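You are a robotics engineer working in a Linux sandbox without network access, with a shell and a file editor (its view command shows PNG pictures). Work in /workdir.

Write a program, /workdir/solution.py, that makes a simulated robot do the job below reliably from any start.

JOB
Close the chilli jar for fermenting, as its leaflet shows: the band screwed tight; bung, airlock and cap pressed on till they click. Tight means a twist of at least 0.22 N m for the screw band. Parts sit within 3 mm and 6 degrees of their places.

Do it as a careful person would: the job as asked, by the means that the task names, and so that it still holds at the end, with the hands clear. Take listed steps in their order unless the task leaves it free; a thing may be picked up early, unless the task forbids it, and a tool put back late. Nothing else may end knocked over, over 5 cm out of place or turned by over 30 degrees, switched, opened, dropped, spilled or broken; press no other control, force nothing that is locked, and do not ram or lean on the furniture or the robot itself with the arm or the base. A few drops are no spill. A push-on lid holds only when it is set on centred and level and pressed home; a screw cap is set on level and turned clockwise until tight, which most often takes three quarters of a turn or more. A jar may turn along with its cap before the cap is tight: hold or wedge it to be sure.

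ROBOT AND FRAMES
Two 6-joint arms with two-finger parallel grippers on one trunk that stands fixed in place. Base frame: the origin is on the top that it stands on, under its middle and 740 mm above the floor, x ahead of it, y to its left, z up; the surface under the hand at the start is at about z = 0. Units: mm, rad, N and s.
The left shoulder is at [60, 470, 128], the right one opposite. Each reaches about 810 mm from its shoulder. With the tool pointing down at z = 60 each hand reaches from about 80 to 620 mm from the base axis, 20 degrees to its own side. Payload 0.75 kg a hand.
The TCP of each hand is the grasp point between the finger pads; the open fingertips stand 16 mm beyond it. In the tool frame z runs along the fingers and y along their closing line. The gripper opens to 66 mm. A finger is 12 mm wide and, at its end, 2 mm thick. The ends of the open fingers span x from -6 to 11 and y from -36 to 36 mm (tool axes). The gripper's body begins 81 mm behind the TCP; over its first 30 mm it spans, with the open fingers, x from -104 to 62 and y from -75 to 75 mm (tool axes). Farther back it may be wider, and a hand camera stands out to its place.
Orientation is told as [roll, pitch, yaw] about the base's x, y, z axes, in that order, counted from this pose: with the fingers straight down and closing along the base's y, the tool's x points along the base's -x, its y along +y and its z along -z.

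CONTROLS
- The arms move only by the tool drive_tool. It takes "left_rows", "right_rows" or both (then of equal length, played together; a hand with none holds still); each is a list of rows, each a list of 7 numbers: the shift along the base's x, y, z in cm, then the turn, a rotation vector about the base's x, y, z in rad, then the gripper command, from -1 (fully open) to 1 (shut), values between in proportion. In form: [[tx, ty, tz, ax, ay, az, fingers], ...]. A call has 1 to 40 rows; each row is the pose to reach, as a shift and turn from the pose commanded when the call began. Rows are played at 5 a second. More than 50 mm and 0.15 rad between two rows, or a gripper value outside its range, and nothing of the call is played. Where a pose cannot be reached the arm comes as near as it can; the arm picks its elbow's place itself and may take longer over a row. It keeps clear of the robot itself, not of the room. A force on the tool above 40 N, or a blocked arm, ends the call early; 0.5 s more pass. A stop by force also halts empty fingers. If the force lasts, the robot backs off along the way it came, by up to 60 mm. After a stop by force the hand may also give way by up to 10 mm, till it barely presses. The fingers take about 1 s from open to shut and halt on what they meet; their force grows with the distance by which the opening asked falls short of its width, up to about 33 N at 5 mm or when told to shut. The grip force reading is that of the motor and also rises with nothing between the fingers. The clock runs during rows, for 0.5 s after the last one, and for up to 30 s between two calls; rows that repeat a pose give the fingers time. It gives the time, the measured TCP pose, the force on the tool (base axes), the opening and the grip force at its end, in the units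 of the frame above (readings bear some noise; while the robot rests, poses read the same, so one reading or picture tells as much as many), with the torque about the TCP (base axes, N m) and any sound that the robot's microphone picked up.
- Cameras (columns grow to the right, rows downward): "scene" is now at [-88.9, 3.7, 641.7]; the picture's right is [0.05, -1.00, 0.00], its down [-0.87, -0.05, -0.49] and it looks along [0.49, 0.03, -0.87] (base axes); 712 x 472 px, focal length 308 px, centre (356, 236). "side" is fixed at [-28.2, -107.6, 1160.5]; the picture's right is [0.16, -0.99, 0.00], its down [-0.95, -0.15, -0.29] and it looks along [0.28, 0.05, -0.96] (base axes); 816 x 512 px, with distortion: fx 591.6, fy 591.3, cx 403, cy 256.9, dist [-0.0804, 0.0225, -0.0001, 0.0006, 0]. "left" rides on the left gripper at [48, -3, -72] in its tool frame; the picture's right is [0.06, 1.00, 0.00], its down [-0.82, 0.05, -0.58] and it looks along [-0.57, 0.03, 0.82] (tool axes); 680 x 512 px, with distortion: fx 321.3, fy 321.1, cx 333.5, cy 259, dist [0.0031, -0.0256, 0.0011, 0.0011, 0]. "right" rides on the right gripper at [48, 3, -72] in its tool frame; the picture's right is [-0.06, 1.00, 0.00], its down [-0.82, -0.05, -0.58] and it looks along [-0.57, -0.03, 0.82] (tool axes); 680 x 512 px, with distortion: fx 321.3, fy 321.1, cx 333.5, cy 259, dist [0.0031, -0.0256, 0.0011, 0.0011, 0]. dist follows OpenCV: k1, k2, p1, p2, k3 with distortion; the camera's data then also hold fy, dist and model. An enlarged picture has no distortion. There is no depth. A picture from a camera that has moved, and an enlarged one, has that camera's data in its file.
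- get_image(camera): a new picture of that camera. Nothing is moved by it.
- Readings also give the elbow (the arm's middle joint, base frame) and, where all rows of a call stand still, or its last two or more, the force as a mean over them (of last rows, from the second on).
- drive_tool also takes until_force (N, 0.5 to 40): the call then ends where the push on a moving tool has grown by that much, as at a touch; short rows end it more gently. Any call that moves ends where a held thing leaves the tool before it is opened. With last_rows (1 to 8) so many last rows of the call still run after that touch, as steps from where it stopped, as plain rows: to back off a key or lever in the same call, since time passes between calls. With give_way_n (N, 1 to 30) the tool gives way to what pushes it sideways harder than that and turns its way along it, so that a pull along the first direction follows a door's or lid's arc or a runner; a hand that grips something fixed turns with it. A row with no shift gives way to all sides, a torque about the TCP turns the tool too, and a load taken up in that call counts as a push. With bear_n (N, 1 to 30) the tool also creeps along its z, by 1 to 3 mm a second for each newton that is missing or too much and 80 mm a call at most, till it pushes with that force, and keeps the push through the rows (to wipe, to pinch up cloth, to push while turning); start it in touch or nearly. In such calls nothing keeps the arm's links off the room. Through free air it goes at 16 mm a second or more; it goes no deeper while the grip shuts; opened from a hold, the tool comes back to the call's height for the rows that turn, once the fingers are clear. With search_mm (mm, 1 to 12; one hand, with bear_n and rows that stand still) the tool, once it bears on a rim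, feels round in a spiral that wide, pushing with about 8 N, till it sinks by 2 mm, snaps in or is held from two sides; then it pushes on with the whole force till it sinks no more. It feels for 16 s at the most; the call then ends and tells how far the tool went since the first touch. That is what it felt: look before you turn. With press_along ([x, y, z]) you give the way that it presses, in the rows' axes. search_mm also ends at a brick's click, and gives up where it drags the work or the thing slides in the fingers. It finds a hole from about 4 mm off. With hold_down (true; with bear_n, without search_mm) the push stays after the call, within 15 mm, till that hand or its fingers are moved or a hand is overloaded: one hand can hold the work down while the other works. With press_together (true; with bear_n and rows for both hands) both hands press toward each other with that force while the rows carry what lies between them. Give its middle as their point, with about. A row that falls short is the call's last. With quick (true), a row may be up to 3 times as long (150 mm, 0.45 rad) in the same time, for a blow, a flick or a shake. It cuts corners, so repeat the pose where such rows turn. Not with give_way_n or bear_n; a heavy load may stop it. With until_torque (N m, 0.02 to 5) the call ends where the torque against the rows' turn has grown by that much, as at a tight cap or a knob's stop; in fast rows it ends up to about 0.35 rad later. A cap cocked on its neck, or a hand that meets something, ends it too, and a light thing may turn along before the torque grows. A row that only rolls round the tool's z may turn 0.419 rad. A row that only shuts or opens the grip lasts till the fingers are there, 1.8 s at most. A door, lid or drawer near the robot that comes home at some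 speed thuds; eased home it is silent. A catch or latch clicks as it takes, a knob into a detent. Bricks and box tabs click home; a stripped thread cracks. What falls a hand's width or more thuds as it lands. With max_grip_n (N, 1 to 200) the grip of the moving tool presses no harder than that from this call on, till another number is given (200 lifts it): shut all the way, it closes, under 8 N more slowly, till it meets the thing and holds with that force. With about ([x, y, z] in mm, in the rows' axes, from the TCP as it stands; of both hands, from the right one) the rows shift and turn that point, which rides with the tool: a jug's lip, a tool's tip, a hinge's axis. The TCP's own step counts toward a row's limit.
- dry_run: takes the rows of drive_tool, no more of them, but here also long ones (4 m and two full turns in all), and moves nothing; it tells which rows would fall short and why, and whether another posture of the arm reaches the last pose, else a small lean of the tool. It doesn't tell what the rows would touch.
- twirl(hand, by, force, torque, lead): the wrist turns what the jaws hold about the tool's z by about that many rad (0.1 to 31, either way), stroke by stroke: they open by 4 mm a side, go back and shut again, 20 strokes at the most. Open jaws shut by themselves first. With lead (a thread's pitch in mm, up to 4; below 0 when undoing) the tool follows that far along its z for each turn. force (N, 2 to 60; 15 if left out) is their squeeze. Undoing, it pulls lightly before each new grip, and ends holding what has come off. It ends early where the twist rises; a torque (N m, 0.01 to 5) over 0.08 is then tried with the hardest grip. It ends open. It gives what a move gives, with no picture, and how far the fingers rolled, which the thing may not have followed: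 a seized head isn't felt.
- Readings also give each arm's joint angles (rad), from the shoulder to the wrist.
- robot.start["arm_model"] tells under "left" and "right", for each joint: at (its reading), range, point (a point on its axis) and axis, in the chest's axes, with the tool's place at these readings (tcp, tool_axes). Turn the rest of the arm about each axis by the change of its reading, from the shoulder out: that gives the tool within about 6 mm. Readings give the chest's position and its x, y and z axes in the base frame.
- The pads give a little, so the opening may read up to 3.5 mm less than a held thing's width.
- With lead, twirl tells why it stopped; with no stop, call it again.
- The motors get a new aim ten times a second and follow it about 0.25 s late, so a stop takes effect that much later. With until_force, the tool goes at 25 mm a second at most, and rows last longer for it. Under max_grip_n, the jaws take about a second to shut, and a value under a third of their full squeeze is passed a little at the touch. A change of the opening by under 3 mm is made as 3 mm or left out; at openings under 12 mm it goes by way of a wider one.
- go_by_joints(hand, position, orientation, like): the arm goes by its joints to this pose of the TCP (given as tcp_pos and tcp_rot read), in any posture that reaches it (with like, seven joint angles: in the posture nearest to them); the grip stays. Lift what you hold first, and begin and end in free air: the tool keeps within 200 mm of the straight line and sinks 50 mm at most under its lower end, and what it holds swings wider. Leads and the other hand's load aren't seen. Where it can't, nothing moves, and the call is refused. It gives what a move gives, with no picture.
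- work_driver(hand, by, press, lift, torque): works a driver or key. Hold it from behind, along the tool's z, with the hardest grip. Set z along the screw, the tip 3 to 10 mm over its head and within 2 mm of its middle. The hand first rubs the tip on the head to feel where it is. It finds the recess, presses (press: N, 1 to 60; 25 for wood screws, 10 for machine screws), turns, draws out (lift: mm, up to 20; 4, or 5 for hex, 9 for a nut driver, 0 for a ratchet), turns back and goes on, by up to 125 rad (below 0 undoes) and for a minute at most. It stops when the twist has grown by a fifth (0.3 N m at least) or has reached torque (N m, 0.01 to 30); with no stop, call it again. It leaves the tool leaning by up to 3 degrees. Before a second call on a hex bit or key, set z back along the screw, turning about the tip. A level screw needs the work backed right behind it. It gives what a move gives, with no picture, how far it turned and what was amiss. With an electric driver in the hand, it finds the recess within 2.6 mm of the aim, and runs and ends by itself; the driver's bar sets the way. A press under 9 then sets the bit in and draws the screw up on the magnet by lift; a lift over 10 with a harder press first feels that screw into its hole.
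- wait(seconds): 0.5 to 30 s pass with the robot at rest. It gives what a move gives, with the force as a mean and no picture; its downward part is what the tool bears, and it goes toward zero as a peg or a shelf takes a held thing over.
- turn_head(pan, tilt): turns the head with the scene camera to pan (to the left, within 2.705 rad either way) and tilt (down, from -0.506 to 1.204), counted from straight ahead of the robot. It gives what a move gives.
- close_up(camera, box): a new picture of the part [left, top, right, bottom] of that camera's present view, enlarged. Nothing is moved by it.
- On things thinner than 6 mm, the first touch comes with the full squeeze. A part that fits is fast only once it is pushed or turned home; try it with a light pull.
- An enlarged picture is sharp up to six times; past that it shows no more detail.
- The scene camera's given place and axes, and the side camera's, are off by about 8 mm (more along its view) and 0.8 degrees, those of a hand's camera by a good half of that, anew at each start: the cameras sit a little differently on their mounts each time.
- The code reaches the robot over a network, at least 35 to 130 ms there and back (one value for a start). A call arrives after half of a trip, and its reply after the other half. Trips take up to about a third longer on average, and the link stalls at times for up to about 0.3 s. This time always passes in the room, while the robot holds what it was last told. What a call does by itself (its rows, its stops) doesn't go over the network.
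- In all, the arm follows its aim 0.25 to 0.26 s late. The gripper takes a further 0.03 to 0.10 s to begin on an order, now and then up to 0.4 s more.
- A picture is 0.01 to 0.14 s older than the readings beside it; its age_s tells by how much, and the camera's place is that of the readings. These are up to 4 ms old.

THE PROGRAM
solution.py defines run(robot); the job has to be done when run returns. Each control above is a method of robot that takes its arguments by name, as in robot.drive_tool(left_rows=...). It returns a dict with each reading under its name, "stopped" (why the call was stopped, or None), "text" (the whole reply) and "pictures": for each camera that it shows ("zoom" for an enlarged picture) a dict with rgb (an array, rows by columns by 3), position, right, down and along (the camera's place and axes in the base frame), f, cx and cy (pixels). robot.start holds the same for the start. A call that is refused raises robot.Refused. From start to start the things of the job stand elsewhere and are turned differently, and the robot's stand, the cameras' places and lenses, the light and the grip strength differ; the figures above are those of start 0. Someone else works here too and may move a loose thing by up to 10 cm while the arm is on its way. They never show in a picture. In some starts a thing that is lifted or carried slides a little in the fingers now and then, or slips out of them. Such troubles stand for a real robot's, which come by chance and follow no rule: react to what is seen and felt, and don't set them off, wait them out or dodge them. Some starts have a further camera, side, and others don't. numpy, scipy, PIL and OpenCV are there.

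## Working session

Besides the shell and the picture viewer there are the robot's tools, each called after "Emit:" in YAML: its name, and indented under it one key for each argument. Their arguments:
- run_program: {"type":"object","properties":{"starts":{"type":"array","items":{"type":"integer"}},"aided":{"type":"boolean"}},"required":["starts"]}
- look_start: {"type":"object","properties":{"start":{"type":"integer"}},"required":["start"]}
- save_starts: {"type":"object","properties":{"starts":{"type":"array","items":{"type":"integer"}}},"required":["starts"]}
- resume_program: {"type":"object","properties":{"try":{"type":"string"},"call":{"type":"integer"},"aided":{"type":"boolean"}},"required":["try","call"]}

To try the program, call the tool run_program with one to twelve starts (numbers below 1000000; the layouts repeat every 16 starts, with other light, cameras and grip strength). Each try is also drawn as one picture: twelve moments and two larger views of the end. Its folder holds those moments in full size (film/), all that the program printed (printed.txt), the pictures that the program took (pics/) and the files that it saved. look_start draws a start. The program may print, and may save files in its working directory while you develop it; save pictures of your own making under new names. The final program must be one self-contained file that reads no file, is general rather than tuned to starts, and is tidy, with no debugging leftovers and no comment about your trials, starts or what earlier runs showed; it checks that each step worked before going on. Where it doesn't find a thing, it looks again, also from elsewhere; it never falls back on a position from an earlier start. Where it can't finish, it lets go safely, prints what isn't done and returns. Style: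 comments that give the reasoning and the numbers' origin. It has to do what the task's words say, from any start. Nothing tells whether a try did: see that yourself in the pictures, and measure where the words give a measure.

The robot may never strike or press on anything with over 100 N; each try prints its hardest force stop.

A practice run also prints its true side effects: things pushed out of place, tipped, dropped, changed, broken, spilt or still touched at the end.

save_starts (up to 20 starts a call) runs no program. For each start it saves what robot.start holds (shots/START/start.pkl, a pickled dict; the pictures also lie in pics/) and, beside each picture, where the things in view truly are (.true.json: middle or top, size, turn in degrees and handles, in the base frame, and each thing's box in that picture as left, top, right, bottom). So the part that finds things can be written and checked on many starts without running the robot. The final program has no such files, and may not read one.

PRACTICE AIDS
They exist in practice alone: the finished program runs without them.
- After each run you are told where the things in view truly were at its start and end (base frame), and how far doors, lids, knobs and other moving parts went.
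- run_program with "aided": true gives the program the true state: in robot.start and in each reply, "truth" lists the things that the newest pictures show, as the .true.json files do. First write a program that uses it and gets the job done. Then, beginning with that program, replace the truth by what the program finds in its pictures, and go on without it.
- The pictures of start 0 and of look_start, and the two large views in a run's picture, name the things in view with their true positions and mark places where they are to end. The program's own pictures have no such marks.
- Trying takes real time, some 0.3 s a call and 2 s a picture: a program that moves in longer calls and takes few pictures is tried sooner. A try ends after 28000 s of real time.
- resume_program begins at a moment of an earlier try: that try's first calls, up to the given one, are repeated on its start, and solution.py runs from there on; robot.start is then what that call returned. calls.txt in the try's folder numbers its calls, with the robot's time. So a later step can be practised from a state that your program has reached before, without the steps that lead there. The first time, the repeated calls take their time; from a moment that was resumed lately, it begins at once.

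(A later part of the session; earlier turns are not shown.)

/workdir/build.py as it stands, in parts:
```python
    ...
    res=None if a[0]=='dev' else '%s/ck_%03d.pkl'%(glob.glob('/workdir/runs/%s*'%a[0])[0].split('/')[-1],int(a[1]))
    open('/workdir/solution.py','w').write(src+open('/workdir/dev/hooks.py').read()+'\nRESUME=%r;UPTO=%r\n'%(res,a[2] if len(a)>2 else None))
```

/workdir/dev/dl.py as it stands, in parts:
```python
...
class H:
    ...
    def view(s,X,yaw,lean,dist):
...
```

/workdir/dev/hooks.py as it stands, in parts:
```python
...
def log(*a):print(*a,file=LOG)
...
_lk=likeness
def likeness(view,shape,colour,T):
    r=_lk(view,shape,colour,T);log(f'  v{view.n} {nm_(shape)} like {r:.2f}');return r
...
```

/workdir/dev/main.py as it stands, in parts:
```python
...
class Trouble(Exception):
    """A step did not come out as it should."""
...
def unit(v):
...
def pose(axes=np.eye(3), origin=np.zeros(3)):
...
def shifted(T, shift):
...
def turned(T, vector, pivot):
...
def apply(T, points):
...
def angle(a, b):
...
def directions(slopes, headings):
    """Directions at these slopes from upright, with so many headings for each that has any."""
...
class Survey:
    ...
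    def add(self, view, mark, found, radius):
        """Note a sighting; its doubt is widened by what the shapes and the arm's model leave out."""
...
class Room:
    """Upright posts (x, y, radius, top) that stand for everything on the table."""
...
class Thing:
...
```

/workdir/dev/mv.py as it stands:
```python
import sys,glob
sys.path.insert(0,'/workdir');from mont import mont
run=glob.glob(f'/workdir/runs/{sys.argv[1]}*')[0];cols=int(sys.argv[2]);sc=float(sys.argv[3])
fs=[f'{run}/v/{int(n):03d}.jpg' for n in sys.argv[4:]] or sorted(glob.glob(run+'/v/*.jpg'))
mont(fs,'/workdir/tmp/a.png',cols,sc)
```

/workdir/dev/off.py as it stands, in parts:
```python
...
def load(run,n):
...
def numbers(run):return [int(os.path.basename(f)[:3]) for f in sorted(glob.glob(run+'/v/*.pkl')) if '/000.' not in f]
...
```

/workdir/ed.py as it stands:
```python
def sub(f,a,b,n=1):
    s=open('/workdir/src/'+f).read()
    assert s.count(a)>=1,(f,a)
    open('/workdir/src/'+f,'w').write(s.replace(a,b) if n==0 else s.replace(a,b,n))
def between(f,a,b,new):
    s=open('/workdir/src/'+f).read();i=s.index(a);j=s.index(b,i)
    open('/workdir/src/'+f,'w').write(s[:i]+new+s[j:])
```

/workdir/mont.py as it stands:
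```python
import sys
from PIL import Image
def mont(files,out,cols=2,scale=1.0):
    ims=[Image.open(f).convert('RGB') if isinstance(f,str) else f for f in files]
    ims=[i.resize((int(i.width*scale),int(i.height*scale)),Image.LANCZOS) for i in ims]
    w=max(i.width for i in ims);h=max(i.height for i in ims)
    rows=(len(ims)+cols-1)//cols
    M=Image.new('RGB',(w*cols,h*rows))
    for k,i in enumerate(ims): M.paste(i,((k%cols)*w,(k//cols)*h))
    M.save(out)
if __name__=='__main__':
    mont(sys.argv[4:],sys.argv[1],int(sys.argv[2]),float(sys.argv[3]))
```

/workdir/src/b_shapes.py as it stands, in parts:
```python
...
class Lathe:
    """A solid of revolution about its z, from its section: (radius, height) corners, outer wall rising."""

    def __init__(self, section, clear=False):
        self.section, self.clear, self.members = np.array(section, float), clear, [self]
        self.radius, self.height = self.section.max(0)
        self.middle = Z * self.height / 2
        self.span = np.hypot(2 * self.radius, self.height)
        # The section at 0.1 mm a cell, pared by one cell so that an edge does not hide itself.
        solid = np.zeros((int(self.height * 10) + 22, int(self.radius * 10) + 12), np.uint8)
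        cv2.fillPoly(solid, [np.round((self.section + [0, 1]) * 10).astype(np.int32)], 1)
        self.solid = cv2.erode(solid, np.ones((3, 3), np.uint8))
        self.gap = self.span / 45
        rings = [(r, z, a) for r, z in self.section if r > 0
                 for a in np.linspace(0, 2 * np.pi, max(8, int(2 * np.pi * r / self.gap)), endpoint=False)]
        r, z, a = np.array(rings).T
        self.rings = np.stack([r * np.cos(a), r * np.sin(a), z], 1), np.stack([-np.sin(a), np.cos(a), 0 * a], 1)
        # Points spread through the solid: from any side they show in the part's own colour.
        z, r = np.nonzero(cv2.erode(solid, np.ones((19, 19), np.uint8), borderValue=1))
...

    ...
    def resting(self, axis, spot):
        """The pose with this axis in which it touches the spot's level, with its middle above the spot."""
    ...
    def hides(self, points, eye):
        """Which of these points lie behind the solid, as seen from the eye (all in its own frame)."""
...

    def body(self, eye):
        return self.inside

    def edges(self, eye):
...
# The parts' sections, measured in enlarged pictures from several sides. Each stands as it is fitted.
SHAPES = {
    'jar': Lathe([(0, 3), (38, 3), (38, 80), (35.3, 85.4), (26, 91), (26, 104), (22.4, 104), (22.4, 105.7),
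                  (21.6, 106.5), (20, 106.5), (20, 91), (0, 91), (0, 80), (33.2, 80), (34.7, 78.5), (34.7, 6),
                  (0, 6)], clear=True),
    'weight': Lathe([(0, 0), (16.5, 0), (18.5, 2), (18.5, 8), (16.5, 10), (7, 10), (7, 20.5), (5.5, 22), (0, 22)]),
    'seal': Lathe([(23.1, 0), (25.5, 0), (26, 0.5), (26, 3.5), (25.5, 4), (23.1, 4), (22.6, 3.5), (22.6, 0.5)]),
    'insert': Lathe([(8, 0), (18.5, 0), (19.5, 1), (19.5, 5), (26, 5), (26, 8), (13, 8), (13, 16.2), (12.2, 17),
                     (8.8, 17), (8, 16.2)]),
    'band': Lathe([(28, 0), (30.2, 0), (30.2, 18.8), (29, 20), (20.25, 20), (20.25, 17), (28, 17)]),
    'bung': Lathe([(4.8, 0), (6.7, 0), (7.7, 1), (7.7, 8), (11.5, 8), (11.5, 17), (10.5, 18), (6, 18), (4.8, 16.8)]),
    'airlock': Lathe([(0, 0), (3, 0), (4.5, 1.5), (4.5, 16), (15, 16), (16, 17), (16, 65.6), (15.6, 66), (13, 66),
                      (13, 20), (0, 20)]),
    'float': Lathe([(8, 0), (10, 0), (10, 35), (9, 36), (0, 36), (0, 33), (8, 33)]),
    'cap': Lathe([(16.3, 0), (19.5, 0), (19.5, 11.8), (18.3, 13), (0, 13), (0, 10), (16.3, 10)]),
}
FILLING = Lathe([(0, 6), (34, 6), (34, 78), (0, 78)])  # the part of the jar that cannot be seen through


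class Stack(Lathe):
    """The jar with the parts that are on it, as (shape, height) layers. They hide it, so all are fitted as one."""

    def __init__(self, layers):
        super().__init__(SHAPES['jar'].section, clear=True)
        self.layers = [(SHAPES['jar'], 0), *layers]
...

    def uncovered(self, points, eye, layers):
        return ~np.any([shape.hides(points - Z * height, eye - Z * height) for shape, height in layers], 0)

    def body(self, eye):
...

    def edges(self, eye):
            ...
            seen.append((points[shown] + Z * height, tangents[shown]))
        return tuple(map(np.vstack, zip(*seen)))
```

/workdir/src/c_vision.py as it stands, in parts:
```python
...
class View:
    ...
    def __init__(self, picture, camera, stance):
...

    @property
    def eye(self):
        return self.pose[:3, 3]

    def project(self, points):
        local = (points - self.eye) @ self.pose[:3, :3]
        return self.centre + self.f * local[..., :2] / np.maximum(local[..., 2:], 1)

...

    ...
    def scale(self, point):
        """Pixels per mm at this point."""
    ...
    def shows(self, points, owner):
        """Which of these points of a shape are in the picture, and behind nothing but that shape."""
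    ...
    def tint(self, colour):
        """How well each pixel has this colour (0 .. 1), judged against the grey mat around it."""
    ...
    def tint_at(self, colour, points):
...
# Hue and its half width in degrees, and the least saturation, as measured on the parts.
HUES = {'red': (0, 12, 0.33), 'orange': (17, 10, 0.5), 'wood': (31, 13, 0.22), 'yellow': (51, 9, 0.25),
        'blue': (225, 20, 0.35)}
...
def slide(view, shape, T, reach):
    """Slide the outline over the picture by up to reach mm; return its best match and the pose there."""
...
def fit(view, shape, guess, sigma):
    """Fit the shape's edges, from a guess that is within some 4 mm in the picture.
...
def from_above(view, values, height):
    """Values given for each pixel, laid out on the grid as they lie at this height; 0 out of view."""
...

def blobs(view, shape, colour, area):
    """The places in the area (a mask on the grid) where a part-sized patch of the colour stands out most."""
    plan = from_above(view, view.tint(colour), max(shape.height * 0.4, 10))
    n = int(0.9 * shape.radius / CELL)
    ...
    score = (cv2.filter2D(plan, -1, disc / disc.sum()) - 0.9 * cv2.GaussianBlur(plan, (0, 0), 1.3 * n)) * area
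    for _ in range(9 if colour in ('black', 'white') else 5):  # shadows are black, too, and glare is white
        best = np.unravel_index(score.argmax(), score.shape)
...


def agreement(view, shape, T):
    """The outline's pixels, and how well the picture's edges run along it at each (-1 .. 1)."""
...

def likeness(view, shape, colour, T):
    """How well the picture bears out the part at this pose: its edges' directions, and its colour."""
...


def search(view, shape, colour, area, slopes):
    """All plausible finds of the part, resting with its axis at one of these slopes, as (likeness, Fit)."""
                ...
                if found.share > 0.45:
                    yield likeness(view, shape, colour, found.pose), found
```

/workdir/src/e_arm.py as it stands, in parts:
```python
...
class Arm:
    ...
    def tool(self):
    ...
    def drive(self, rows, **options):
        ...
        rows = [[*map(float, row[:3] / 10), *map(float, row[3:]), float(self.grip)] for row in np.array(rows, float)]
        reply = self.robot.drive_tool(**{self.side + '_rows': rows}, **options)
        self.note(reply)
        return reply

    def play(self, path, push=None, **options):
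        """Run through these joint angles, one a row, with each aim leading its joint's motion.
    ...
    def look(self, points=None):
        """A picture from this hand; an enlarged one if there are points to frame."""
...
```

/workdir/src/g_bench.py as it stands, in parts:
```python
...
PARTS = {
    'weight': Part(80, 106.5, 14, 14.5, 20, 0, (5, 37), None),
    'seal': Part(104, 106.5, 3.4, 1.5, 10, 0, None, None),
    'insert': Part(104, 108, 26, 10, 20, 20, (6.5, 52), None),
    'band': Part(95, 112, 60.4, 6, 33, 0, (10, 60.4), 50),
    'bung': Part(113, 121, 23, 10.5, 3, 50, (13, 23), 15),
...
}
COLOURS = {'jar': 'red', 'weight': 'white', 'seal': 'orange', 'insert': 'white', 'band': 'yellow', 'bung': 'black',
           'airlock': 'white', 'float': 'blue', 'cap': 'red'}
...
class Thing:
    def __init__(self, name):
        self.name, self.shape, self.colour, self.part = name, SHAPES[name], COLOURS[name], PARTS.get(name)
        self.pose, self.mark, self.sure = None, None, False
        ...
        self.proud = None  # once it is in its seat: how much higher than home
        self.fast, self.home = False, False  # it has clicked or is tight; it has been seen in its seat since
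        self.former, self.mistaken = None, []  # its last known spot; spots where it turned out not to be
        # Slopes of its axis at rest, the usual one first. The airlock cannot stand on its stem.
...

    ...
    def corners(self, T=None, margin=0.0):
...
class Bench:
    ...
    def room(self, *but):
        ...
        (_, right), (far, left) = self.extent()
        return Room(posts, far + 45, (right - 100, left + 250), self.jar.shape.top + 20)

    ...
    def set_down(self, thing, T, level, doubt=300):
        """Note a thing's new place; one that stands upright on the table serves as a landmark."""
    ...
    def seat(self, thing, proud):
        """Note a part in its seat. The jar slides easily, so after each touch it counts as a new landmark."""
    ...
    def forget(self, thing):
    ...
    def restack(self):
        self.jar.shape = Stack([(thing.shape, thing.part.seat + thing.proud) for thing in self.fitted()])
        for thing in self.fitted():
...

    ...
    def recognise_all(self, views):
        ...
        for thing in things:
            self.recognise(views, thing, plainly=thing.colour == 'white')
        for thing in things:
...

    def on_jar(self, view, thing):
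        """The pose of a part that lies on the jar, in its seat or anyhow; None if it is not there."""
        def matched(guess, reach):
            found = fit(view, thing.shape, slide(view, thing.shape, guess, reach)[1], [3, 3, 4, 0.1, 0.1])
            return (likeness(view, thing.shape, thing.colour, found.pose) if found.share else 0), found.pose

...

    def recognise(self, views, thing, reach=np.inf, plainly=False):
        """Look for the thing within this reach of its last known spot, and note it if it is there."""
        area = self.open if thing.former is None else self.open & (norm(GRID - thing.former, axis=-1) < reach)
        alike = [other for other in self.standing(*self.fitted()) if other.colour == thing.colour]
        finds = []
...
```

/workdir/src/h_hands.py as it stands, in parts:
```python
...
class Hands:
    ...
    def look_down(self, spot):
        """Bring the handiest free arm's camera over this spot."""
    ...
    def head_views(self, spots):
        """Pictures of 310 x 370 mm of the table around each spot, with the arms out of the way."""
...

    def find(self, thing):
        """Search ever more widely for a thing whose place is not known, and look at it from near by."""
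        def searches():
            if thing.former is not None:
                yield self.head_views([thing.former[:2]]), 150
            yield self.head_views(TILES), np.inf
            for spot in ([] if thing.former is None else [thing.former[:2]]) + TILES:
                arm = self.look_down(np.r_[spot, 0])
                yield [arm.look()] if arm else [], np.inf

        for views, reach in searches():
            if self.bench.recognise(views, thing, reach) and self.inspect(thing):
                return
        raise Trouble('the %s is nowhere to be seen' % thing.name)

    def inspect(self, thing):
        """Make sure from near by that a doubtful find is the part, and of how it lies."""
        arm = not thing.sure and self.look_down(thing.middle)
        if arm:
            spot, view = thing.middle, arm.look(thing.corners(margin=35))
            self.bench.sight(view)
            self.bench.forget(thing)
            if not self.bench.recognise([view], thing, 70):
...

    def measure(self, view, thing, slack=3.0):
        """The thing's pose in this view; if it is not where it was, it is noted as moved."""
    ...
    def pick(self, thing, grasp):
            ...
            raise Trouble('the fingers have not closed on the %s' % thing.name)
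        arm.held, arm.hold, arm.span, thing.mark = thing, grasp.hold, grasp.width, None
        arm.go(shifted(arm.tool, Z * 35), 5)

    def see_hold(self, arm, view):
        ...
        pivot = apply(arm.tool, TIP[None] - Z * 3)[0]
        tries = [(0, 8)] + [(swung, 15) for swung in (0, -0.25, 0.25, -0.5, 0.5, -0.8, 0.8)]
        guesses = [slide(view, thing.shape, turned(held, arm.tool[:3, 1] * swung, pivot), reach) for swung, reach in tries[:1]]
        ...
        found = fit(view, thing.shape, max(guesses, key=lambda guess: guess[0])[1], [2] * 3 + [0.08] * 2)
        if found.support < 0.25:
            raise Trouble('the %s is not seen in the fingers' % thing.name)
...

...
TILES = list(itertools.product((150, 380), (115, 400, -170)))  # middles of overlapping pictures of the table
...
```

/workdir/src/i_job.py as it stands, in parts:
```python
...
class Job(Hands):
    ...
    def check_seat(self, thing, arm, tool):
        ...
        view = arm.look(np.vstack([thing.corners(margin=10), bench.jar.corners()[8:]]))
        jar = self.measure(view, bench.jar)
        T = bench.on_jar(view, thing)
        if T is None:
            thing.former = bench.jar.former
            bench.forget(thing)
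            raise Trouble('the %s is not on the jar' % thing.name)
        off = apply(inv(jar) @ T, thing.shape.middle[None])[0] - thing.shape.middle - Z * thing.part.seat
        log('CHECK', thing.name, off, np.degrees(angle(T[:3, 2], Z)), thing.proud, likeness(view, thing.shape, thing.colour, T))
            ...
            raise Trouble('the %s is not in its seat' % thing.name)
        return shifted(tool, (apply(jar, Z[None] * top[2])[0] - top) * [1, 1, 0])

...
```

```bash
cd /workdir && cat > tmp/e.py <<'EOF'
from ed import *
import re
# colour belongs to the shape
sub('b_shapes.py',"""    def __init__(self, section, clear=False):
        self.section, self.clear, self.members = np.array(section, float), clear, [self]""",
"""    def __init__(self, colour, section, clear=False):
        self.colour, self.section, self.clear, self.members = colour, np.array(section, float), clear, [self]""")
sub('b_shapes.py',"""    def body(self, eye):
        return self.inside
""","""    def patches(self, eye):
        \"\"\"Colours by which it is known, each with points that show in that colour.\"\"\"
        return [(self.colour, self.inside)]
""")
between('b_shapes.py',"SHAPES = {","class Stack",'''SHAPES = {
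    'jar': Lathe('red', [(0, 3), (38, 3), (38, 80), (35.3, 85.4), (26, 91), (26, 104), (22.4, 104), (22.4, 105.7),
                         (21.6, 106.5), (20, 106.5), (20, 91), (0, 91), (0, 80), (33.2, 80), (34.7, 78.5), (34.7, 6),
                         (0, 6)], clear=True),
    'weight': Lathe('white', [(0, 0), (16.5, 0), (18.5, 2), (18.5, 8), (16.5, 10), (7, 10), (7, 20.5), (5.5, 22), (0, 22)]),
    'seal': Lathe('orange', [(23.1, 0), (25.5, 0), (26, 0.5), (26, 3.5), (25.5, 4), (23.1, 4), (22.6, 3.5), (22.6, 0.5)]),
    'insert': Lathe('white', [(8, 0), (18.5, 0), (19.5, 1), (19.5, 5), (26, 5), (26, 8), (13, 8), (13, 16.2), (12.2, 17),
                              (8.8, 17), (8, 16.2)]),
    'band': Lathe('yellow', [(28, 0), (30.2, 0), (30.2, 18.8), (29, 20), (20.25, 20), (20.25, 17), (28, 17)]),
    'bung': Lathe('black', [(4.8, 0), (6.7, 0), (7.7, 1), (7.7, 8), (11.5, 8), (11.5, 17), (10.5, 18), (6, 18), (4.8, 16.8)]),
    'airlock': Lathe('white', [(0, 0), (3, 0), (4.5, 1.5), (4.5, 16), (15, 16), (16, 17), (16, 65.6), (15.6, 66), (13, 66),
                               (13, 20), (0, 20)]),
    'float': Lathe('blue', [(8, 0), (10, 0), (10, 35), (9, 36), (0, 36), (0, 33), (8, 33)]),
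    'cap': Lathe('red', [(16.3, 0), (19.5, 0), (19.5, 11.8), (18.3, 13), (0, 13), (0, 10), (16.3, 10)]),
}
FILLING = Lathe('red', [(0, 6), (34, 6), (34, 78), (0, 78)])  # the part of the jar that cannot be seen through


''')
sub('b_shapes.py',"super().__init__(SHAPES['jar'].section, clear=True)","super().__init__(FILLING.colour, SHAPES['jar'].section, clear=True)")
between('b_shapes.py',"    def uncovered(self, points, eye, layers):","        return tuple(map(np.vstack, zip(*seen)))",'''    def uncovered(self, points, eye, owner):
        """Which of these points of one layer no other layer hides."""
        return ~np.any([shape.hides(points - Z * height, eye - Z * height)
                        for shape, height in [(FILLING, 0), *self.layers] if shape is not owner], 0)

    def patches(self, eye):
        """From the side the filling shows; from above the band hides it."""
        layers = [(FILLING, 0), *(layer for layer in self.layers if layer[0] is SHAPES['band'])]
        return [(shape.colour, (shape.inside + Z * height)[self.uncovered(shape.inside + Z * height, eye, shape)])
                for shape, height in layers]

    def edges(self, eye):
        seen = []
        for shape, height in self.layers:
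            points, tangents = shape.edges(eye - Z * height)
            shown = self.uncovered(points + Z * height, eye, shape)
            seen.append((points[shown] + Z * height, tangents[shown]))
''')
sub('c_vision.py','''def blobs(view, shape, colour, area):
    """The places in the area (a mask on the grid) where a part-sized patch of the colour stands out most."""
    plan = from_above(view, view.tint(colour), max''','''def blobs(view, shape, area):
    """The places in the area (a mask on the grid) where a patch of the shape's size and colour stands out most."""
    plan = from_above(view, view.tint(shape.colour), max''')
sub('c_vision.py',"9 if colour in","9 if shape.colour in")
between('c_vision.py',"def likeness(","def search(",'''def likeness(view, shape, T):
    """How well the picture bears out the part at this pose: its edges' directions, and its colour."""
    pixels, edges = agreement(view, shape, T)
    if len(pixels) < 20:
        return 0.0
    # The colour has to end at the outline: it is compared with a hem 4 mm outside.
    hull = cv2.convexHull(pixels.astype(np.float32))[:, 0]
    hem = np.linspace(hull, np.roll(hull, 1, 0), 4, endpoint=False).reshape(-1, 2)
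    length = np.tile(norm(hull - np.roll(hull, 1, 0), axis=1), 4)
    hem += unit(hem - hull.mean(0)) * 4 * view.scale(T[:3, 3])
    column, row = np.clip(np.round(hem), 0, view.size - 1).astype(int).T
    tints = []
    for colour, points in shape.patches(apply(inv(T), view.eye[None])[0]):
        points = apply(T, points)[view.shows(apply(T, points), shape)]
        if len(points) >= 15:
            tints.append(view.tint_at(colour, points).mean() - np.average(view.tint(colour)[row, column], weights=length))
    return edges.mean() * np.clip(0.2 + 1.3 * max(tints, default=0.3), 0.1, 1.0)


''')
sub('c_vision.py',"def search(view, shape, colour, area, slopes):","def search(view, shape, area, slopes):")
sub('c_vision.py',"blobs(view, shape, colour, area):\n        tried","blobs(view, shape, area):\n        tried")
sub('c_vision.py',"likeness(view, shape, colour, found.pose)","likeness(view, shape, found.pose)")
between('g_bench.py',"COLOURS = {","RAILS =","")
sub('g_bench.py',"self.name, self.shape, self.colour, self.part = name, SHAPES[name], COLOURS[name], PARTS.get(name)","self.name, self.shape, self.part = name, SHAPES[name], PARTS.get(name)")
for f in('g_bench.py','h_hands.py','i_job.py'):
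    s=open('src/'+f).read();s=s.replace('thing.shape, thing.colour,','thing.shape,').replace('thing.colour','thing.shape.colour').replace('other.colour','other.shape.colour');open('src/'+f,'w').write(s)
s=open('dev/hooks.py').read().replace('shape,colour,T','shape,T');open('dev/hooks.py','w').write(s)
EOF
PYTHONPATH=. python3 tmp/e.py && python3 build.py && cat dev/off.py && cat dev/d8.py | head -40; cat dev/lg.sh; ls runs/026_start0/v/*.jpg | sed 's/.*\///;s/.jpg//' | tr '\n' ' '; dev/lg.sh 026 | grep -E "^(STEP|CHECK)" | cut -c1-100; grep -n "like" runs/026_start0/log.txt | tail -70 | awk '{print $2,$3,$5}' | tr '\n' ';'
```

```text
import sys;sys.path.insert(0,'/workdir/dev');sys.path.insert(0,'/workdir')
from main import *
import main,glob,json,pickle,re,time,os
from PIL import Image
from mont import mont
np.set_printoptions(precision=2,suppress=True,linewidth=220)
LONG={'jar':'chilli jar','weight':'stoneware weight','seal':'rubber seal','insert':'lid insert','band':'screw band','bung':'rubber bung','airlock':'airlock','float':'airlock float','cap':'airlock cap'}
def truth(s):return {x['name']:x for x in json.load(open(f'/workdir/shots/{s%16}/pics/000_scene.true.json'))['things']}
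def load(run,n):
    f=[g for g in sorted(glob.glob(f'{run}/pics/*.png')) if '/000_' not in g][numbers(run).index(n)];p=json.load(open(f[:-4]+'.json'));p['rgb']=np.array(Image.open(f).convert('RGB'))
    d=pickle.load(open(f'{run}/v/{n:03d}.pkl','rb'));v=View(p,d['camera'],d['stance']);v.pose=d['pose'];v.n=n;v.d=d
    v.blocked=np.unpackbits(d['blocked'])[:v.blocked.size].reshape(v.blocked.shape).copy()
    v.solids=[(SHAPES.get(k,FILLING),T) for k,T in d['solids']];return v
def numbers(run):return [int(os.path.basename(f)[:3]) for f in sorted(glob.glob(run+'/v/*.pkl')) if '/000.' not in f]
def draw(v,items,crop=None):
    im=v.rgb.copy()
    for sh,T in items:
        for p in outline(v,sh,T)[1][::2]:cv2.circle(im,tuple(np.round(p*8).astype(int)),5,(0,255,0),-1,cv2.LINE_AA,3)
    return Image.fromarray(im)
from off import *
class R:pass
def mk(s):
    st=pickle.load(open(f'/workdir/shots/{s%16}/start.pkl','rb'));r=R();r.start=st;sides=('left','right')
    ch={k:Chain(st['arm_model'][k],np.array(st['chest position'])) for k in sides}
    sv=Survey(ch,{k:inv(tool_reading(st,k))@camera_pose(st['pictures'][k]) for k in sides})
    return Bench(sv,[Arm(r,k,sv) for k in sides])
if __name__=='__main__':
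  for run in sorted(glob.glob('/workdir/runs/009*'))[int(sys.argv[1])::2]:
    s=int(run.split('start')[1]);T=truth(s);t0=time.time();b=mk(s)
    vs=[b.furnish(v) for v in(load(run,n) for n in numbers(run)[:16]) if v.camera=='scene' and v.f>500];out=[]
    b.find_holder(vs)
    b.recognise_all(vs)
    for th in b.things.values():
        t=T[LONG[th.name]]
        out.append(f"{th.name[:3]} "+('NONE' if th.pose is None else f"{norm(th.middle[:2]-t['centre'][:2]):.0f}"+(f" L{th.level:.0f}" if th.level else '')+('' if abs(np.degrees(angle(th.pose[:3,2],Z))-t['tilt'])<5 else ' FLIP')+('' if t['tilt']!=90 or th.pose[:2,2]@[np.cos(np.radians(t['yaw'])),np.sin(np.radians(t['yaw']))]<-.95 else ' DIR')))
    print(s,f'{time.time()-t0:.0f}s',*out,'far',b.room().far,flush=True)
#!/bin/bash
# usage: lg.sh RUN [regex]  (summary lines of the log)
f=$(ls -d /workdir/runs/$1*|head -1)/log.txt
grep -v "^  v\|^  #\|CHECKPOINT" $f | cut -c1-170
003 004 005 006 007 008 009 013 016 018 021 023 029 032 034 037 039 045 049 053 059 063 068 069 071 073 086 088 114 117 118 120 123 133 136 151 153 154 156 158 173 175 187 190 191 193 195 205 206 208 210 234 297 300 301 305 324 327 328 330 333 344 346 362 384 403 426 448 466 485 503 521 539 557 575 595 615 633 651 669 687 STEP weight t 113.0 cpu 33
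STEP weight t 140.1 cpu 35
STEP weight t 180.9 cpu 36
CHECK weight [-0.29  0.71  0.28] 0.035481983468031525 0.0 0.6453619988280265
STEP seal t 183.7 cpu 37
STEP seal t 205.0 cpu 39
STEP seal t 226.8 cpu 40
CHECK seal [-0.01 -0.02 -0.35] 3.8558130613062547 0.0 0.19565851772172108
STEP insert t 229.6 cpu 41
STEP insert t 253.9 cpu 43
STEP insert t 273.2 cpu 44
CHECK insert [-0.05  0.12  0.19] 2.903534750850812 0.0 0.7150694886156858
STEP band t 275.8 cpu 45
STEP band t 294.7 cpu 47
STEP band t 347.3 cpu 49
CHECK band [ 0.14 -0.15  0.79] 0.04812551814211836 1.1312109414036229 0.8696477185673668
STEP band t 468.7 cpu 51
CHECK band [ 0.12 -0.17 -0.42] 0.014905536861194736 0 0.841649600969599
CHECK band [ 0.1  -0.15 -0.36] 0.1073427908358496 0 0.8609291064160002
STEP bung t 513.1 cpu 53
STEP bung t 537.7 cpu 55
STEP bung t 563.0 cpu 56
CHECK bung [-0.05  0.01  1.45] 0.4520681439551302 1.2473472945093533 0.7578201985860233
STEP bung t 602.1 cpu 57
CHECK bung [-0.02 -0.14  1.18] 0.41736068756782924 1.5487867661165637 0.765035419459531
STEP bung t 634.3 cpu 58
CHECK bung [-0.02 -0.02  0.32] 0.40500178130988224 0.16635190767976837 0.755023017842365
STEP bung t 670.3 cpu 59
CHECK bung [-0.02 -0.02  0.2 ] 0.42187589808734866 0 0.749318964976201
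STEP bung t 705.5 cpu 59
CHECK bung [-0.04  0.    0.35] 0.44018959614201836 0.12891824992044576 0.7619259935332668
STEP bung t 736.1 cpu 60
CHECK bung [ 0.02 -0.11  1.01] 0.40956815671031693 1.2836081750717767 0.753382493384798
STEP bung t 768.2 cpu 61
CHECK bung [-0.03 -0.05  0.25] 0.36900804503151563 0.1677304211852686 0.76481988827367
STEP bung t 798.8 cpu 62
CHECK bung [-0.03 -0.05  0.19] 0.4251322943570743 0.09687338866140749 0.7614753450326706
STEP bung t 829.7 cpu 63
CHECK bung [-0.02 -0.06  0.18] 0.45866907559327796 0.11943196853297877 0.7652683160623528
STEP bung t 860.2 cpu 64
CHECK bung [-0.02 -0.08  0.2 ] 0.45500272955654625 0.1812277654176171 0.7578343467716393
STEP bung t 890.7 cpu 65
CHECK bung [-0.06 -0.06  0.16] 0.4424556307752937 0.0738645481040976 0.7546911402762456
STEP bung t 921.4 cpu 65
CHECK bung [-0.02 -0.18  0.7 ] 0.40938314537403847 1.1706798375055314 0.765596963997382
STEP bung t 953.7 cpu 66
CHECK bung [-0.07 -0.07  0.09] 0.4274606555209144 0.011297635079387192 0.7761594150268153
STEP bung t 986.1 cpu 67
CHECK bung [-0.07 -0.09  0.33] 0.4408616820861629 0.350299533288819 0.7596690169256348
STEP bung t 1016.9 cpu 68
CHECK bung [-0.07 -0.08  0.17] 0.4053754378437848 0.1820872673672227 0.7821693941990115
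STEP bung t 1047.5 cpu 69
CHECK bung [-0.07 -0.05  0.17] 0.40133745301302337 0.08785097209755577 0.7693725190502482
STEP bung t 1078.2 cpu 70
CHECK bung [-0.02 -0.15  0.55] 0.39079920640613663 0.9044869420037571 0.7633175489979818
STEP bung t 1109.1 cpu 71
CHECK bung [-0.02 -0.17  0.61] 0.41198869516556014 1.0316035208216476 0.7648080405053455
v234 band 0.87;v234 band 0.87;v301 jar 0.34;v301 jar 0.34;v301 jar 0.34;v305 jar 0.19;v305 band 0.84;v305 band 0.84;v324 jar 0.21;v324 band 0.86;v324 band 0.86;v328 jar 0.32;v330 bung 0.55;v333 bung 0.77;v344 jar 0.13;v346 jar 0.15;v362 jar 0.21;v362 bung 0.76;v362 bung 0.76;v384 jar 0.23;v384 bung 0.77;v384 bung 0.77;v403 jar 0.20;v403 bung 0.76;v403 bung 0.76;v426 jar 0.19;v426 bung 0.75;v426 bung 0.75;v448 jar 0.20;v448 bung 0.76;v448 bung 0.76;v466 jar 0.20;v466 bung 0.75;v466 bung 0.75;v485 jar 0.21;v485 bung 0.76;v485 bung 0.76;v503 jar 0.21;v503 bung 0.76;v503 bung 0.76;v521 jar 0.20;v521 bung 0.77;v521 bung 0.77;v539 jar 0.20;v539 bung 0.76;v539 bung 0.76;v557 jar 0.21;v557 bung 0.75;v557 bung 0.75;v575 jar 0.21;v575 bung 0.77;v575 bung 0.77;v595 jar 0.22;v595 bung 0.78;v595 bung 0.78;v615 jar 0.21;v615 bung 0.76;v615 bung 0.76;v633 jar 0.23;v633 bung 0.78;v633 bung 0.78;v651 jar 0.21;v651 bung 0.77;v651 bung 0.77;v669 jar 0.22;v669 bung 0.76;v669 bung 0.76;v687 jar 0.21;v687 bung 0.76;v687 bung 0.76;
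```

```bash
cd /workdir/dev && cat > d9.py <<'EOF'
from off import *
names=list(PARTS)
def checks(run):
    last=None
    for l in open(run+'/log.txt'):
        m=re.match(r'  v(\d+)',l)
        if m:last=int(m[1])
        if l.startswith('CHECK '):yield l.split()[1],last
for run in sys.argv[1:]:
  run=glob.glob('/workdir/runs/'+run+'*')[0];done=set()
  for nm,n in checks(run):
    if nm in done:continue
    done.add(nm);v=load(run,n);S=dict(v.d['solids']);k=names.index(nm)
    st=Stack([(SHAPES[a],S[a][2,3]) for a in names[:k+1]])
    v.solids=[(st if s is SHAPES['jar'] else s,T) for s,T in v.solids]
    jar=dict((a,f) for a,f in v.d['fits'])['jar'][0]
    out=[f'jar {likeness(v,st,jar):.2f}']
    for a in names[k:k+2]:
        sh=SHAPES[a]
        def matched(g,r):
            f=fit(v,sh,slide(v,sh,g,r)[1],[3,3,4,.1,.1])
            if not f.share:return 0,0,0
            return likeness(v,sh,f.pose),agreement(v,sh,f.pose)[1].mean(),f.support
        foot=S['jar'][:3,3]
        r=matched(pose(origin=foot+Z*PARTS[a].seat),6)
        r2=max(matched(sh.resting(ax,foot+Z*PARTS[a].rim),30) for ax in directions([.4,*Thing(a).slopes],8))
        out.append(f'{a} seat {np.array(r)} any {np.array(r2)}')
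    print(n,*out,sep=' | ',flush=True)
EOF
python3 d9.py 026 027
```

```text
114 | jar 0.02 | weight seat [0.01 0.08 0.05] any [0.13 0.43 0.18] | seal seat [0.04 0.16 0.11] any [0.09 0.31 0.13]
151 | jar 0.04 | seal seat [0.13 0.63 0.29] any [0.15 0.77 0.44] | insert seat [0.29 0.29 0.17] any [0.63 0.63 0.35]
187 | jar 0.01 | insert seat [0.04 0.21 0.1 ] any [0.06 0.31 0.18] | band seat [0.04 0.35 0.17] any [0.92 0.92 0.6 ]
234 | jar -0.01 | band seat [0.02 0.13 0.1 ] any [0.05 0.18 0.11] | bung seat [0.01 0.11 0.06] any [0.12 0.27 0.17]
362 | jar 0.57 | bung seat [0.76 0.85 0.72] any [0.76 0.84 0.72] | airlock seat [0.03 0.15 0.14] any [0.2  0.36 0.22]
362 | jar 0.64 | bung seat [0.77 0.84 0.72] any [0.77 0.84 0.72] | airlock seat [0.02 0.15 0.12] any [0.19 0.35 0.21]
429 | jar 0.62 | airlock seat [0.45 0.65 0.4 ] any [0.35 0.37 0.23] | float seat [0.1  0.52 0.37] any [0.11 0.55 0.38]
```

```bash
cd /workdir && python3 dev/mv.py 026 3 0.75 086 088 133 136 173 175 2>&1 | tail -1; grep -B3 "^CHECK [ws]" runs/026_start0/log.txt | cut -c1-100
```

```text
  v114 weight sup 0.55 sh 1.00 at [240.2 145.8  80.4] ax [-0.  -0.  57.3] d [-0.3  0.4  0.4]
  v114 weight like 0.65
  v114 weight like 0.65
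CHECK weight [-0.29  0.71  0.28] 0.035481983468031525 0.0 0.6453619988280265
--
  v151 seal sup 0.59 sh 1.00 at [238.1 147.6 105.8] ax [-2.5  2.9 57.2] d [-1.8  2.6  3.1]
  v151 seal like 0.20
  v151 seal like 0.20
CHECK seal [-0.01 -0.02 -0.35] 3.8558130613062547 0.0 0.19565851772172108
```

```bash
cd /workdir && ls runs/026_start0/pics | grep png | head -12 | tr '\n' ' '; ls runs/027_start0/pics | grep png | head -8 | tr '\n' ' '; cd dev; python3 - <<'EOF'
s=open('off.py').read()
s=s.replace("""f=[g for g in sorted(glob.glob(f'{run}/pics/*.png')) if '/000_' not in g][numbers(run).index(n)];""","""fs=[g for g in sorted(glob.glob(f'{run}/pics/*.png')) if '/000_' not in g];f=fs[numbers(run).index(n)+len(fs)-len(numbers(run))];""")
open('off.py','w').write(s)
EOF
python3 d9.py 026
```

```text
000_left.png 000_right.png 000_scene.png 000_side.png 002_scene.png 004_zoom.png 005_zoom.png 006_zoom.png 007_zoom.png 008_zoom.png 009_zoom.png 015_left.png 406_zoom.png 426_zoom.png 430_zoom.png 433_left.png 435_zoom.png 456_zoom.png 458_zoom.png 461_zoom.png 114 | jar 0.01 | weight seat [0 0 0] any [0.08 0.22 0.13] | seal seat [0.03 0.16 0.05] any [0.04 0.18 0.06]
151 | jar 0.03 | seal seat [0.03 0.14 0.1 ] any [0.08 0.27 0.13] | insert seat [0.01 0.04 0.09] any [0.11 0.24 0.14]
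187 | jar 0.04 | insert seat [0.47 0.47 0.26] any [0.64 0.64 0.35] | band seat [0.08 0.4  0.21] any [0.07 0.33 0.3 ]
234 | jar 0.02 | band seat [0.04 0.1  0.09] any [0.32 0.39 0.19] | bung seat [0.03 0.13 0.13] any [0.04 0.21 0.15]
362 | jar 0.66 | bung seat [0.76 0.85 0.73] any [0.76 0.84 0.73] | airlock seat [0.02 0.15 0.12] any [0.21 0.36 0.22]
```

```bash
cd /workdir/dev && ls ../runs/026_start0/pics/*.png | wc -l; ls ../runs/026_start0/v/*.pkl | wc -l; python3 - <<'EOF'
s=open('off.py').read()
i=s.index("fs=[g for g");j=s.index("p=json.load(open(f[:-4]")
s=s[:i]+"""fs=[g for g in sorted(glob.glob(f'{run}/pics/*.png')) if '/000_' not in g];k=numbers(run).index(n);sm=lambda g:np.array(Image.open(g).convert('RGB').resize((64,48)),float)
    ref=sm(f'{run}/v/{n:03d}.jpg');f=min(fs[max(k-3,0):k+5],key=lambda g:np.abs(sm(g)-ref).mean());"""+s[j:]
open('off.py','w').write(s)
EOF
python3 d9.py 026
```

```text
78
81
114 | jar 0.64 | weight seat [0.65 0.65 0.55] any [0.7  0.7  0.54] | seal seat [0.09 0.62 0.39] any [0.16 0.37 0.2 ]
151 | jar 0.54 | seal seat [0.2  0.84 0.59] any [0.28 0.56 0.29] | insert seat [0.4  0.43 0.29] any [0.62 0.69 0.41]
187 | jar 0.34 | insert seat [0.72 0.72 0.53] any [0.72 0.72 0.53] | band seat [0.06 0.3  0.16] any [0.08 0.41 0.22]
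234 | jar 0.14 | band seat [0.88 0.88 0.62] any [0.45 0.46 0.2 ] | bung seat [0.15 0.38 0.21] any [0.22 0.43 0.22]
362 | jar 0.57 | bung seat [0.76 0.85 0.72] any [0.76 0.84 0.72] | airlock seat [0.03 0.15 0.14] any [0.2  0.36 0.22]
```

```bash
cd /workdir/dev && cat > d10.py <<'EOF'
from off import *
run='/workdir/runs/026_start0';ims=[]
for n,c in((151,'orange'),(234,'yellow'),(114,'white')):
    v=load(run,n);ims+=[Image.open(f'{run}/v/{n}.jpg'),Image.fromarray((v.tint(c)*255).astype(np.uint8)).convert('RGB')]
    print(n,[(a,round(f[1],2)) for a,f in v.d['fits']])
mont(ims,'/workdir/tmp/a.png',2,.7)
EOF
python3 d10.py
```

```text
151 [('jar', np.float64(0.39)), ('cap', np.float64(0.69)), ('seal', np.float64(0.59))]
234 [('jar', np.float64(0.46)), ('cap', np.float64(0.69)), ('band', np.float64(0.62))]
114 [('jar', np.float64(0.41)), ('weight', np.float64(0.55))]
```

View /workdir/tmp/a.png

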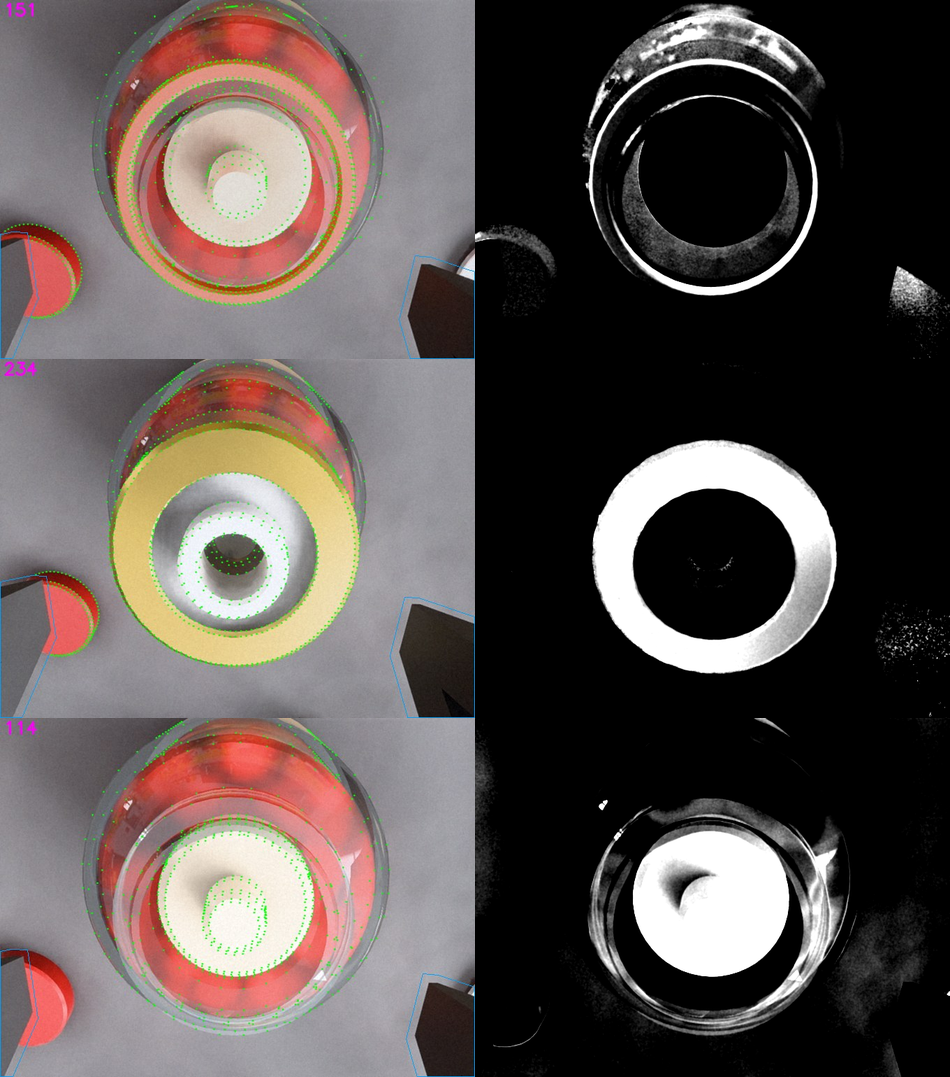

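```bash
cd /workdir/dev && cat > d10.py <<'EOF'
from off import *
run='/workdir/runs/026_start0'
v=load(run,234);S=dict(v.d['solids']);print({a:T[:3,3] for a,T in S.items()})
st=Stack([(SHAPES[a],S[a][2,3]) for a in list(PARTS)[:4]]);v.solids=[(st if s is SHAPES['jar'] else s,T) for s,T in v.solids]
T=v.d['fits'][0][1][0];print(agreement(v,st,T)[1].mean())
for c,p in st.patches(apply(inv(T),v.eye[None])[0]):print(c,len(p),v.shows(apply(T,p),st).sum(),v.tint_at(c,apply(T,p)).mean())
v=load(run,151);T=v.d['fits'][-1][1][0];p=apply(T,SHAPES['seal'].inside);px=np.round(v.project(p)).astype(int);c=v.rgb[px[:,1],px[:,0]];print(np.median(c,0),cv2.cvtColor(np.median(c,0).astype(np.float32)[None,None],cv2.COLOR_RGB2HSV))
for least in(.5,.42,.36,.3):
  HUES['orange']=(17,10,least)
  out=[]
  for n in(151,114):
    v=load(run,n);out.append(likeness(v,SHAPES['seal'],fit(v,SHAPES['seal'],slide(v,SHAPES['seal'],shifted(dict(v.d['solids'])['jar'],Z*104),6)[1],[3,3,4,.1,.1]).pose))
  print(least,out)
EOF
python3 d10.py
```

```text
{'jar': array([239.48, 146.64,  -0.  ]), 'weight': array([239.48, 146.64,  80.  ]), 'seal': array([239.48, 146.64, 104.  ]), 'insert': array([239.48, 146.64, 104.  ]), 'band': array([239.48, 146.64,  96.13]), 'bung': array([445.5 , -38.09,  -0.05]), 'airlock': array([ 224.93, -112.26,   16.  ]), 'float': array([290.26,  -2.18,   0.02]), 'cap': array([201.15,  40.25,   0.19]), 'fill': array([239.48, 146.64,  -0.  ])}
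0.1764751942608246
red 20 19 0.4434182
yellow 138 138 0.54582095
[224.  147.5 132. ] [[[ 10.11   0.41 224.  ]]]
0.5 [np.float64(0.19565851772172269), np.float64(0.08606064906228163)]
0.42 [np.float64(0.5914765655778983), np.float64(0.07154312855366125)]
0.36 [np.float64(0.8435508082524428), np.float64(0.06669906700925614)]
0.3 [np.float64(0.8435508082524428), np.float64(0.06837851570898361)]
```

```bash
cd /workdir && cat > tmp/e.py <<'EOF'
from ed import *
sub('c_vision.py',"'orange': (17, 10, 0.5)","'orange': (16, 10, 0.38)")
between('g_bench.py',"    def on_jar(self, view, thing):","    def recognise(self",'''    def on_jar(self, view, thing, jar, least):
        """Note a part that shows on the jar with this likeness at least, in its seat or perched askew.

        One that was set there is sought in its seat, one that was lost in any pose.
        """
        part, shape, foot = thing.part, thing.shape, jar[:3, 3]
        guesses = [(pose(origin=foot + Z * (part.seat + (thing.proud or 0))), 6)]
        if thing.pose is None:
            guesses += [(shape.resting(axis, foot + Z * part.rim), 30) for axis in directions([0.4, *thing.slopes], 8)]
        for T, reach in guesses:
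            found = fit(view, shape, slide(view, shape, T, reach)[1], [3, 3, 4, 0.1, 0.1])
            if found.share and likeness(view, shape, found.pose) > least:
                off = apply(inv(jar) @ found.pose, shape.middle[None])[0] - shape.middle - Z * part.seat
                log('CHECK', thing.name, off, np.degrees(angle(found.pose[:3, 2], Z)), thing.proud, likeness(view, shape, found.pose))
                # What has yet to be pressed or screwed home stands up to 8 mm proud.
                if norm(off[:2]) > 3 or angle(found.pose[:3, 2], Z) > 0.12 or off[2] > 4 + 8 * bool(part.tips):
                    self.set_down(thing, found.pose, found.pose[2, 3])
                elif thing.proud is None:
                    self.seat(thing, max(off[2], 0) * bool(part.tips))
                return True
        return False

''')
sub('g_bench.py',"""        return Room(posts, far + 45, (right - 100, left + 250), self.jar.shape.top + 20)""",
"""        # A part that is lost or askew may be standing on the jar.
        tops = [thing.part.rim + thing.shape.height for thing in self.things.values() if thing.astray]
        return Room(posts, far + 45, (right - 100, left + 250), max([self.jar.shape.top, *tops]) + 20)""")
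sub('g_bench.py',"""    @property
    def middle(self):""","""    @property
    def astray(self):
        return self.part and (self.perched or self.pose is None and self.carried)

    @property
    def middle(self):""")
sub('g_bench.py',"""        self.fast, self.home = False, False  # it has clicked or is tight; it has been seen in its seat since
""","""        self.carried = False
        self.fast, self.home = False, False  # it has clicked or is tight; it has been seen in its seat since
""")
between('i_job.py',"        jar = self.measure(view, bench.jar)\n        T = bench.on_jar","        return shifted(tool, (apply(jar",'''        jar = self.measure(view, bench.jar)
        if not bench.on_jar(view, thing, jar, 0.2):
            thing.former = bench.jar.former
            bench.forget(thing)
        if thing.proud is None:
            raise Trouble('the %s is not in its seat' % thing.name)
''')
between('h_hands.py',"    def find(self, thing):","    def inspect(",'''    def find(self, thing):
        """Search ever more widely for a thing whose place is not known, and look at it from near by."""
        def in_views(views, reach=np.inf):
            return self.bench.recognise(views, thing, reach) and self.inspect(thing)

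        def from_hand(spot):
            arm = self.look_down(np.r_[spot, 0])
            return arm and in_views([arm.look()])

        last = [] if thing.former is None else [thing.former[:2]]
        if not (last and in_views(self.head_views(last), 150) or in_views(self.head_views(TILES))
                or thing.carried and self.find_on_jar(thing) or any(map(from_hand, last + TILES))):
            raise Trouble('the %s is nowhere to be seen' % thing.name)

    def find_on_jar(self, thing):
        """A part that has left the fingers may have come down on the jar."""
        jar = self.bench.jar
        arm = self.look_down(jar.pose[:3, 3] + Z * thing.part.rim)
        view = arm and arm.look(jar.corners(margin=35))
        return arm and self.bench.on_jar(view, thing, self.measure(view, jar), 0.4)

''')
sub('h_hands.py',"arm.held, arm.hold, arm.span, thing.mark = thing, grasp.hold, grasp.width, None\n","arm.held, arm.hold, arm.span = thing, grasp.hold, grasp.width\n        thing.mark, thing.carried, thing.perched = None, True, False\n")
between('h_hands.py',"        tries = [(0, 8)]","        if found.support < 0.25:",'''        match, T = slide(view, thing.shape, held, 8)
        for swung in (0, -0.25, 0.25, -0.5, 0.5, -0.8, 0.8) if match < 0.35 else ():
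            other = slide(view, thing.shape, turned(held, arm.tool[:3, 1] * swung, pivot), 15)
            match, T = other if other[0] > match else (match, T)
        found = fit(view, thing.shape, T, [2] * 3 + [0.08] * 2)
''')
sub('e_arm.py',"""        reply = self.robot.drive_tool(**{self.side + '_rows': rows}, **options)
""","""        try:
            reply = self.robot.drive_tool(**{self.side + '_rows': rows}, **options)
        except self.robot.Refused as refusal:
            reply = {**self.robot.wait(seconds=0.5), 'stopped': str(refusal)}
""")
EOF
PYTHONPATH=. python3 tmp/e.py && python3 build.py && cd dev && (python3 d8.py 0 > ../tmp/o0 2>&1 & python3 d8.py 1 > ../tmp/o1 2>&1; wait; cat ../tmp/o0 ../tmp/o1)
```

```text
33 54s jar 5 wei 6 sea 6 L16 ins 6 ban 6 bun 6 air 5 flo 6 cap 5 far 496.0
35 31s jar 3 wei 2 sea 3 L16 ins 3 ban 3 bun 2 air 2 flo 3 cap 3 far 505.26036713950117
37 26s jar 7 wei 8 sea 7 L16 ins 8 ban 9 bun 6 air 8 flo 7 cap 7 far 506.0
39 46s jar 8 wei 9 sea 9 L16 ins 9 ban 8 bun 9 air 8 flo 9 cap 8 far 496.0
41 54s jar 5 wei 6 sea 5 L16 ins 6 ban 3 bun 5 air 6 flo 6 cap 7 far 508.0
43 36s jar 4 wei 7 sea 5 L16 ins 14 ban 11 bun 13 air 299 DIR flo 9 cap 17 far 494.0
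34 33s jar 6 wei 6 sea 8 L16 ins 4 ban 8 bun 4 air 6 flo 5 cap 4 far 504.02917571128125
36 36s jar 13 wei 13 sea 13 L16 ins 12 ban 12 bun 13 air 14 flo 12 cap 13 far 500.0
38 42s jar 9 wei 9 sea 10 L16 ins 9 ban 9 bun 10 air 10 flo 10 cap 9 far 510.0
40 30s jar 4 wei 5 sea 6 L16 ins 5 ban 6 bun 6 air 5 flo 6 cap 5 far 506.0
42 30s jar 7 wei 7 sea 7 L16 ins 8 ban 6 bun 8 air 9 flo 8 cap 8 far 504.0974073303388
44 36s jar 6 wei 6 sea 5 L16 ins 7 ban 5 bun 7 air 6 flo 8 cap 8 far 498.0
```

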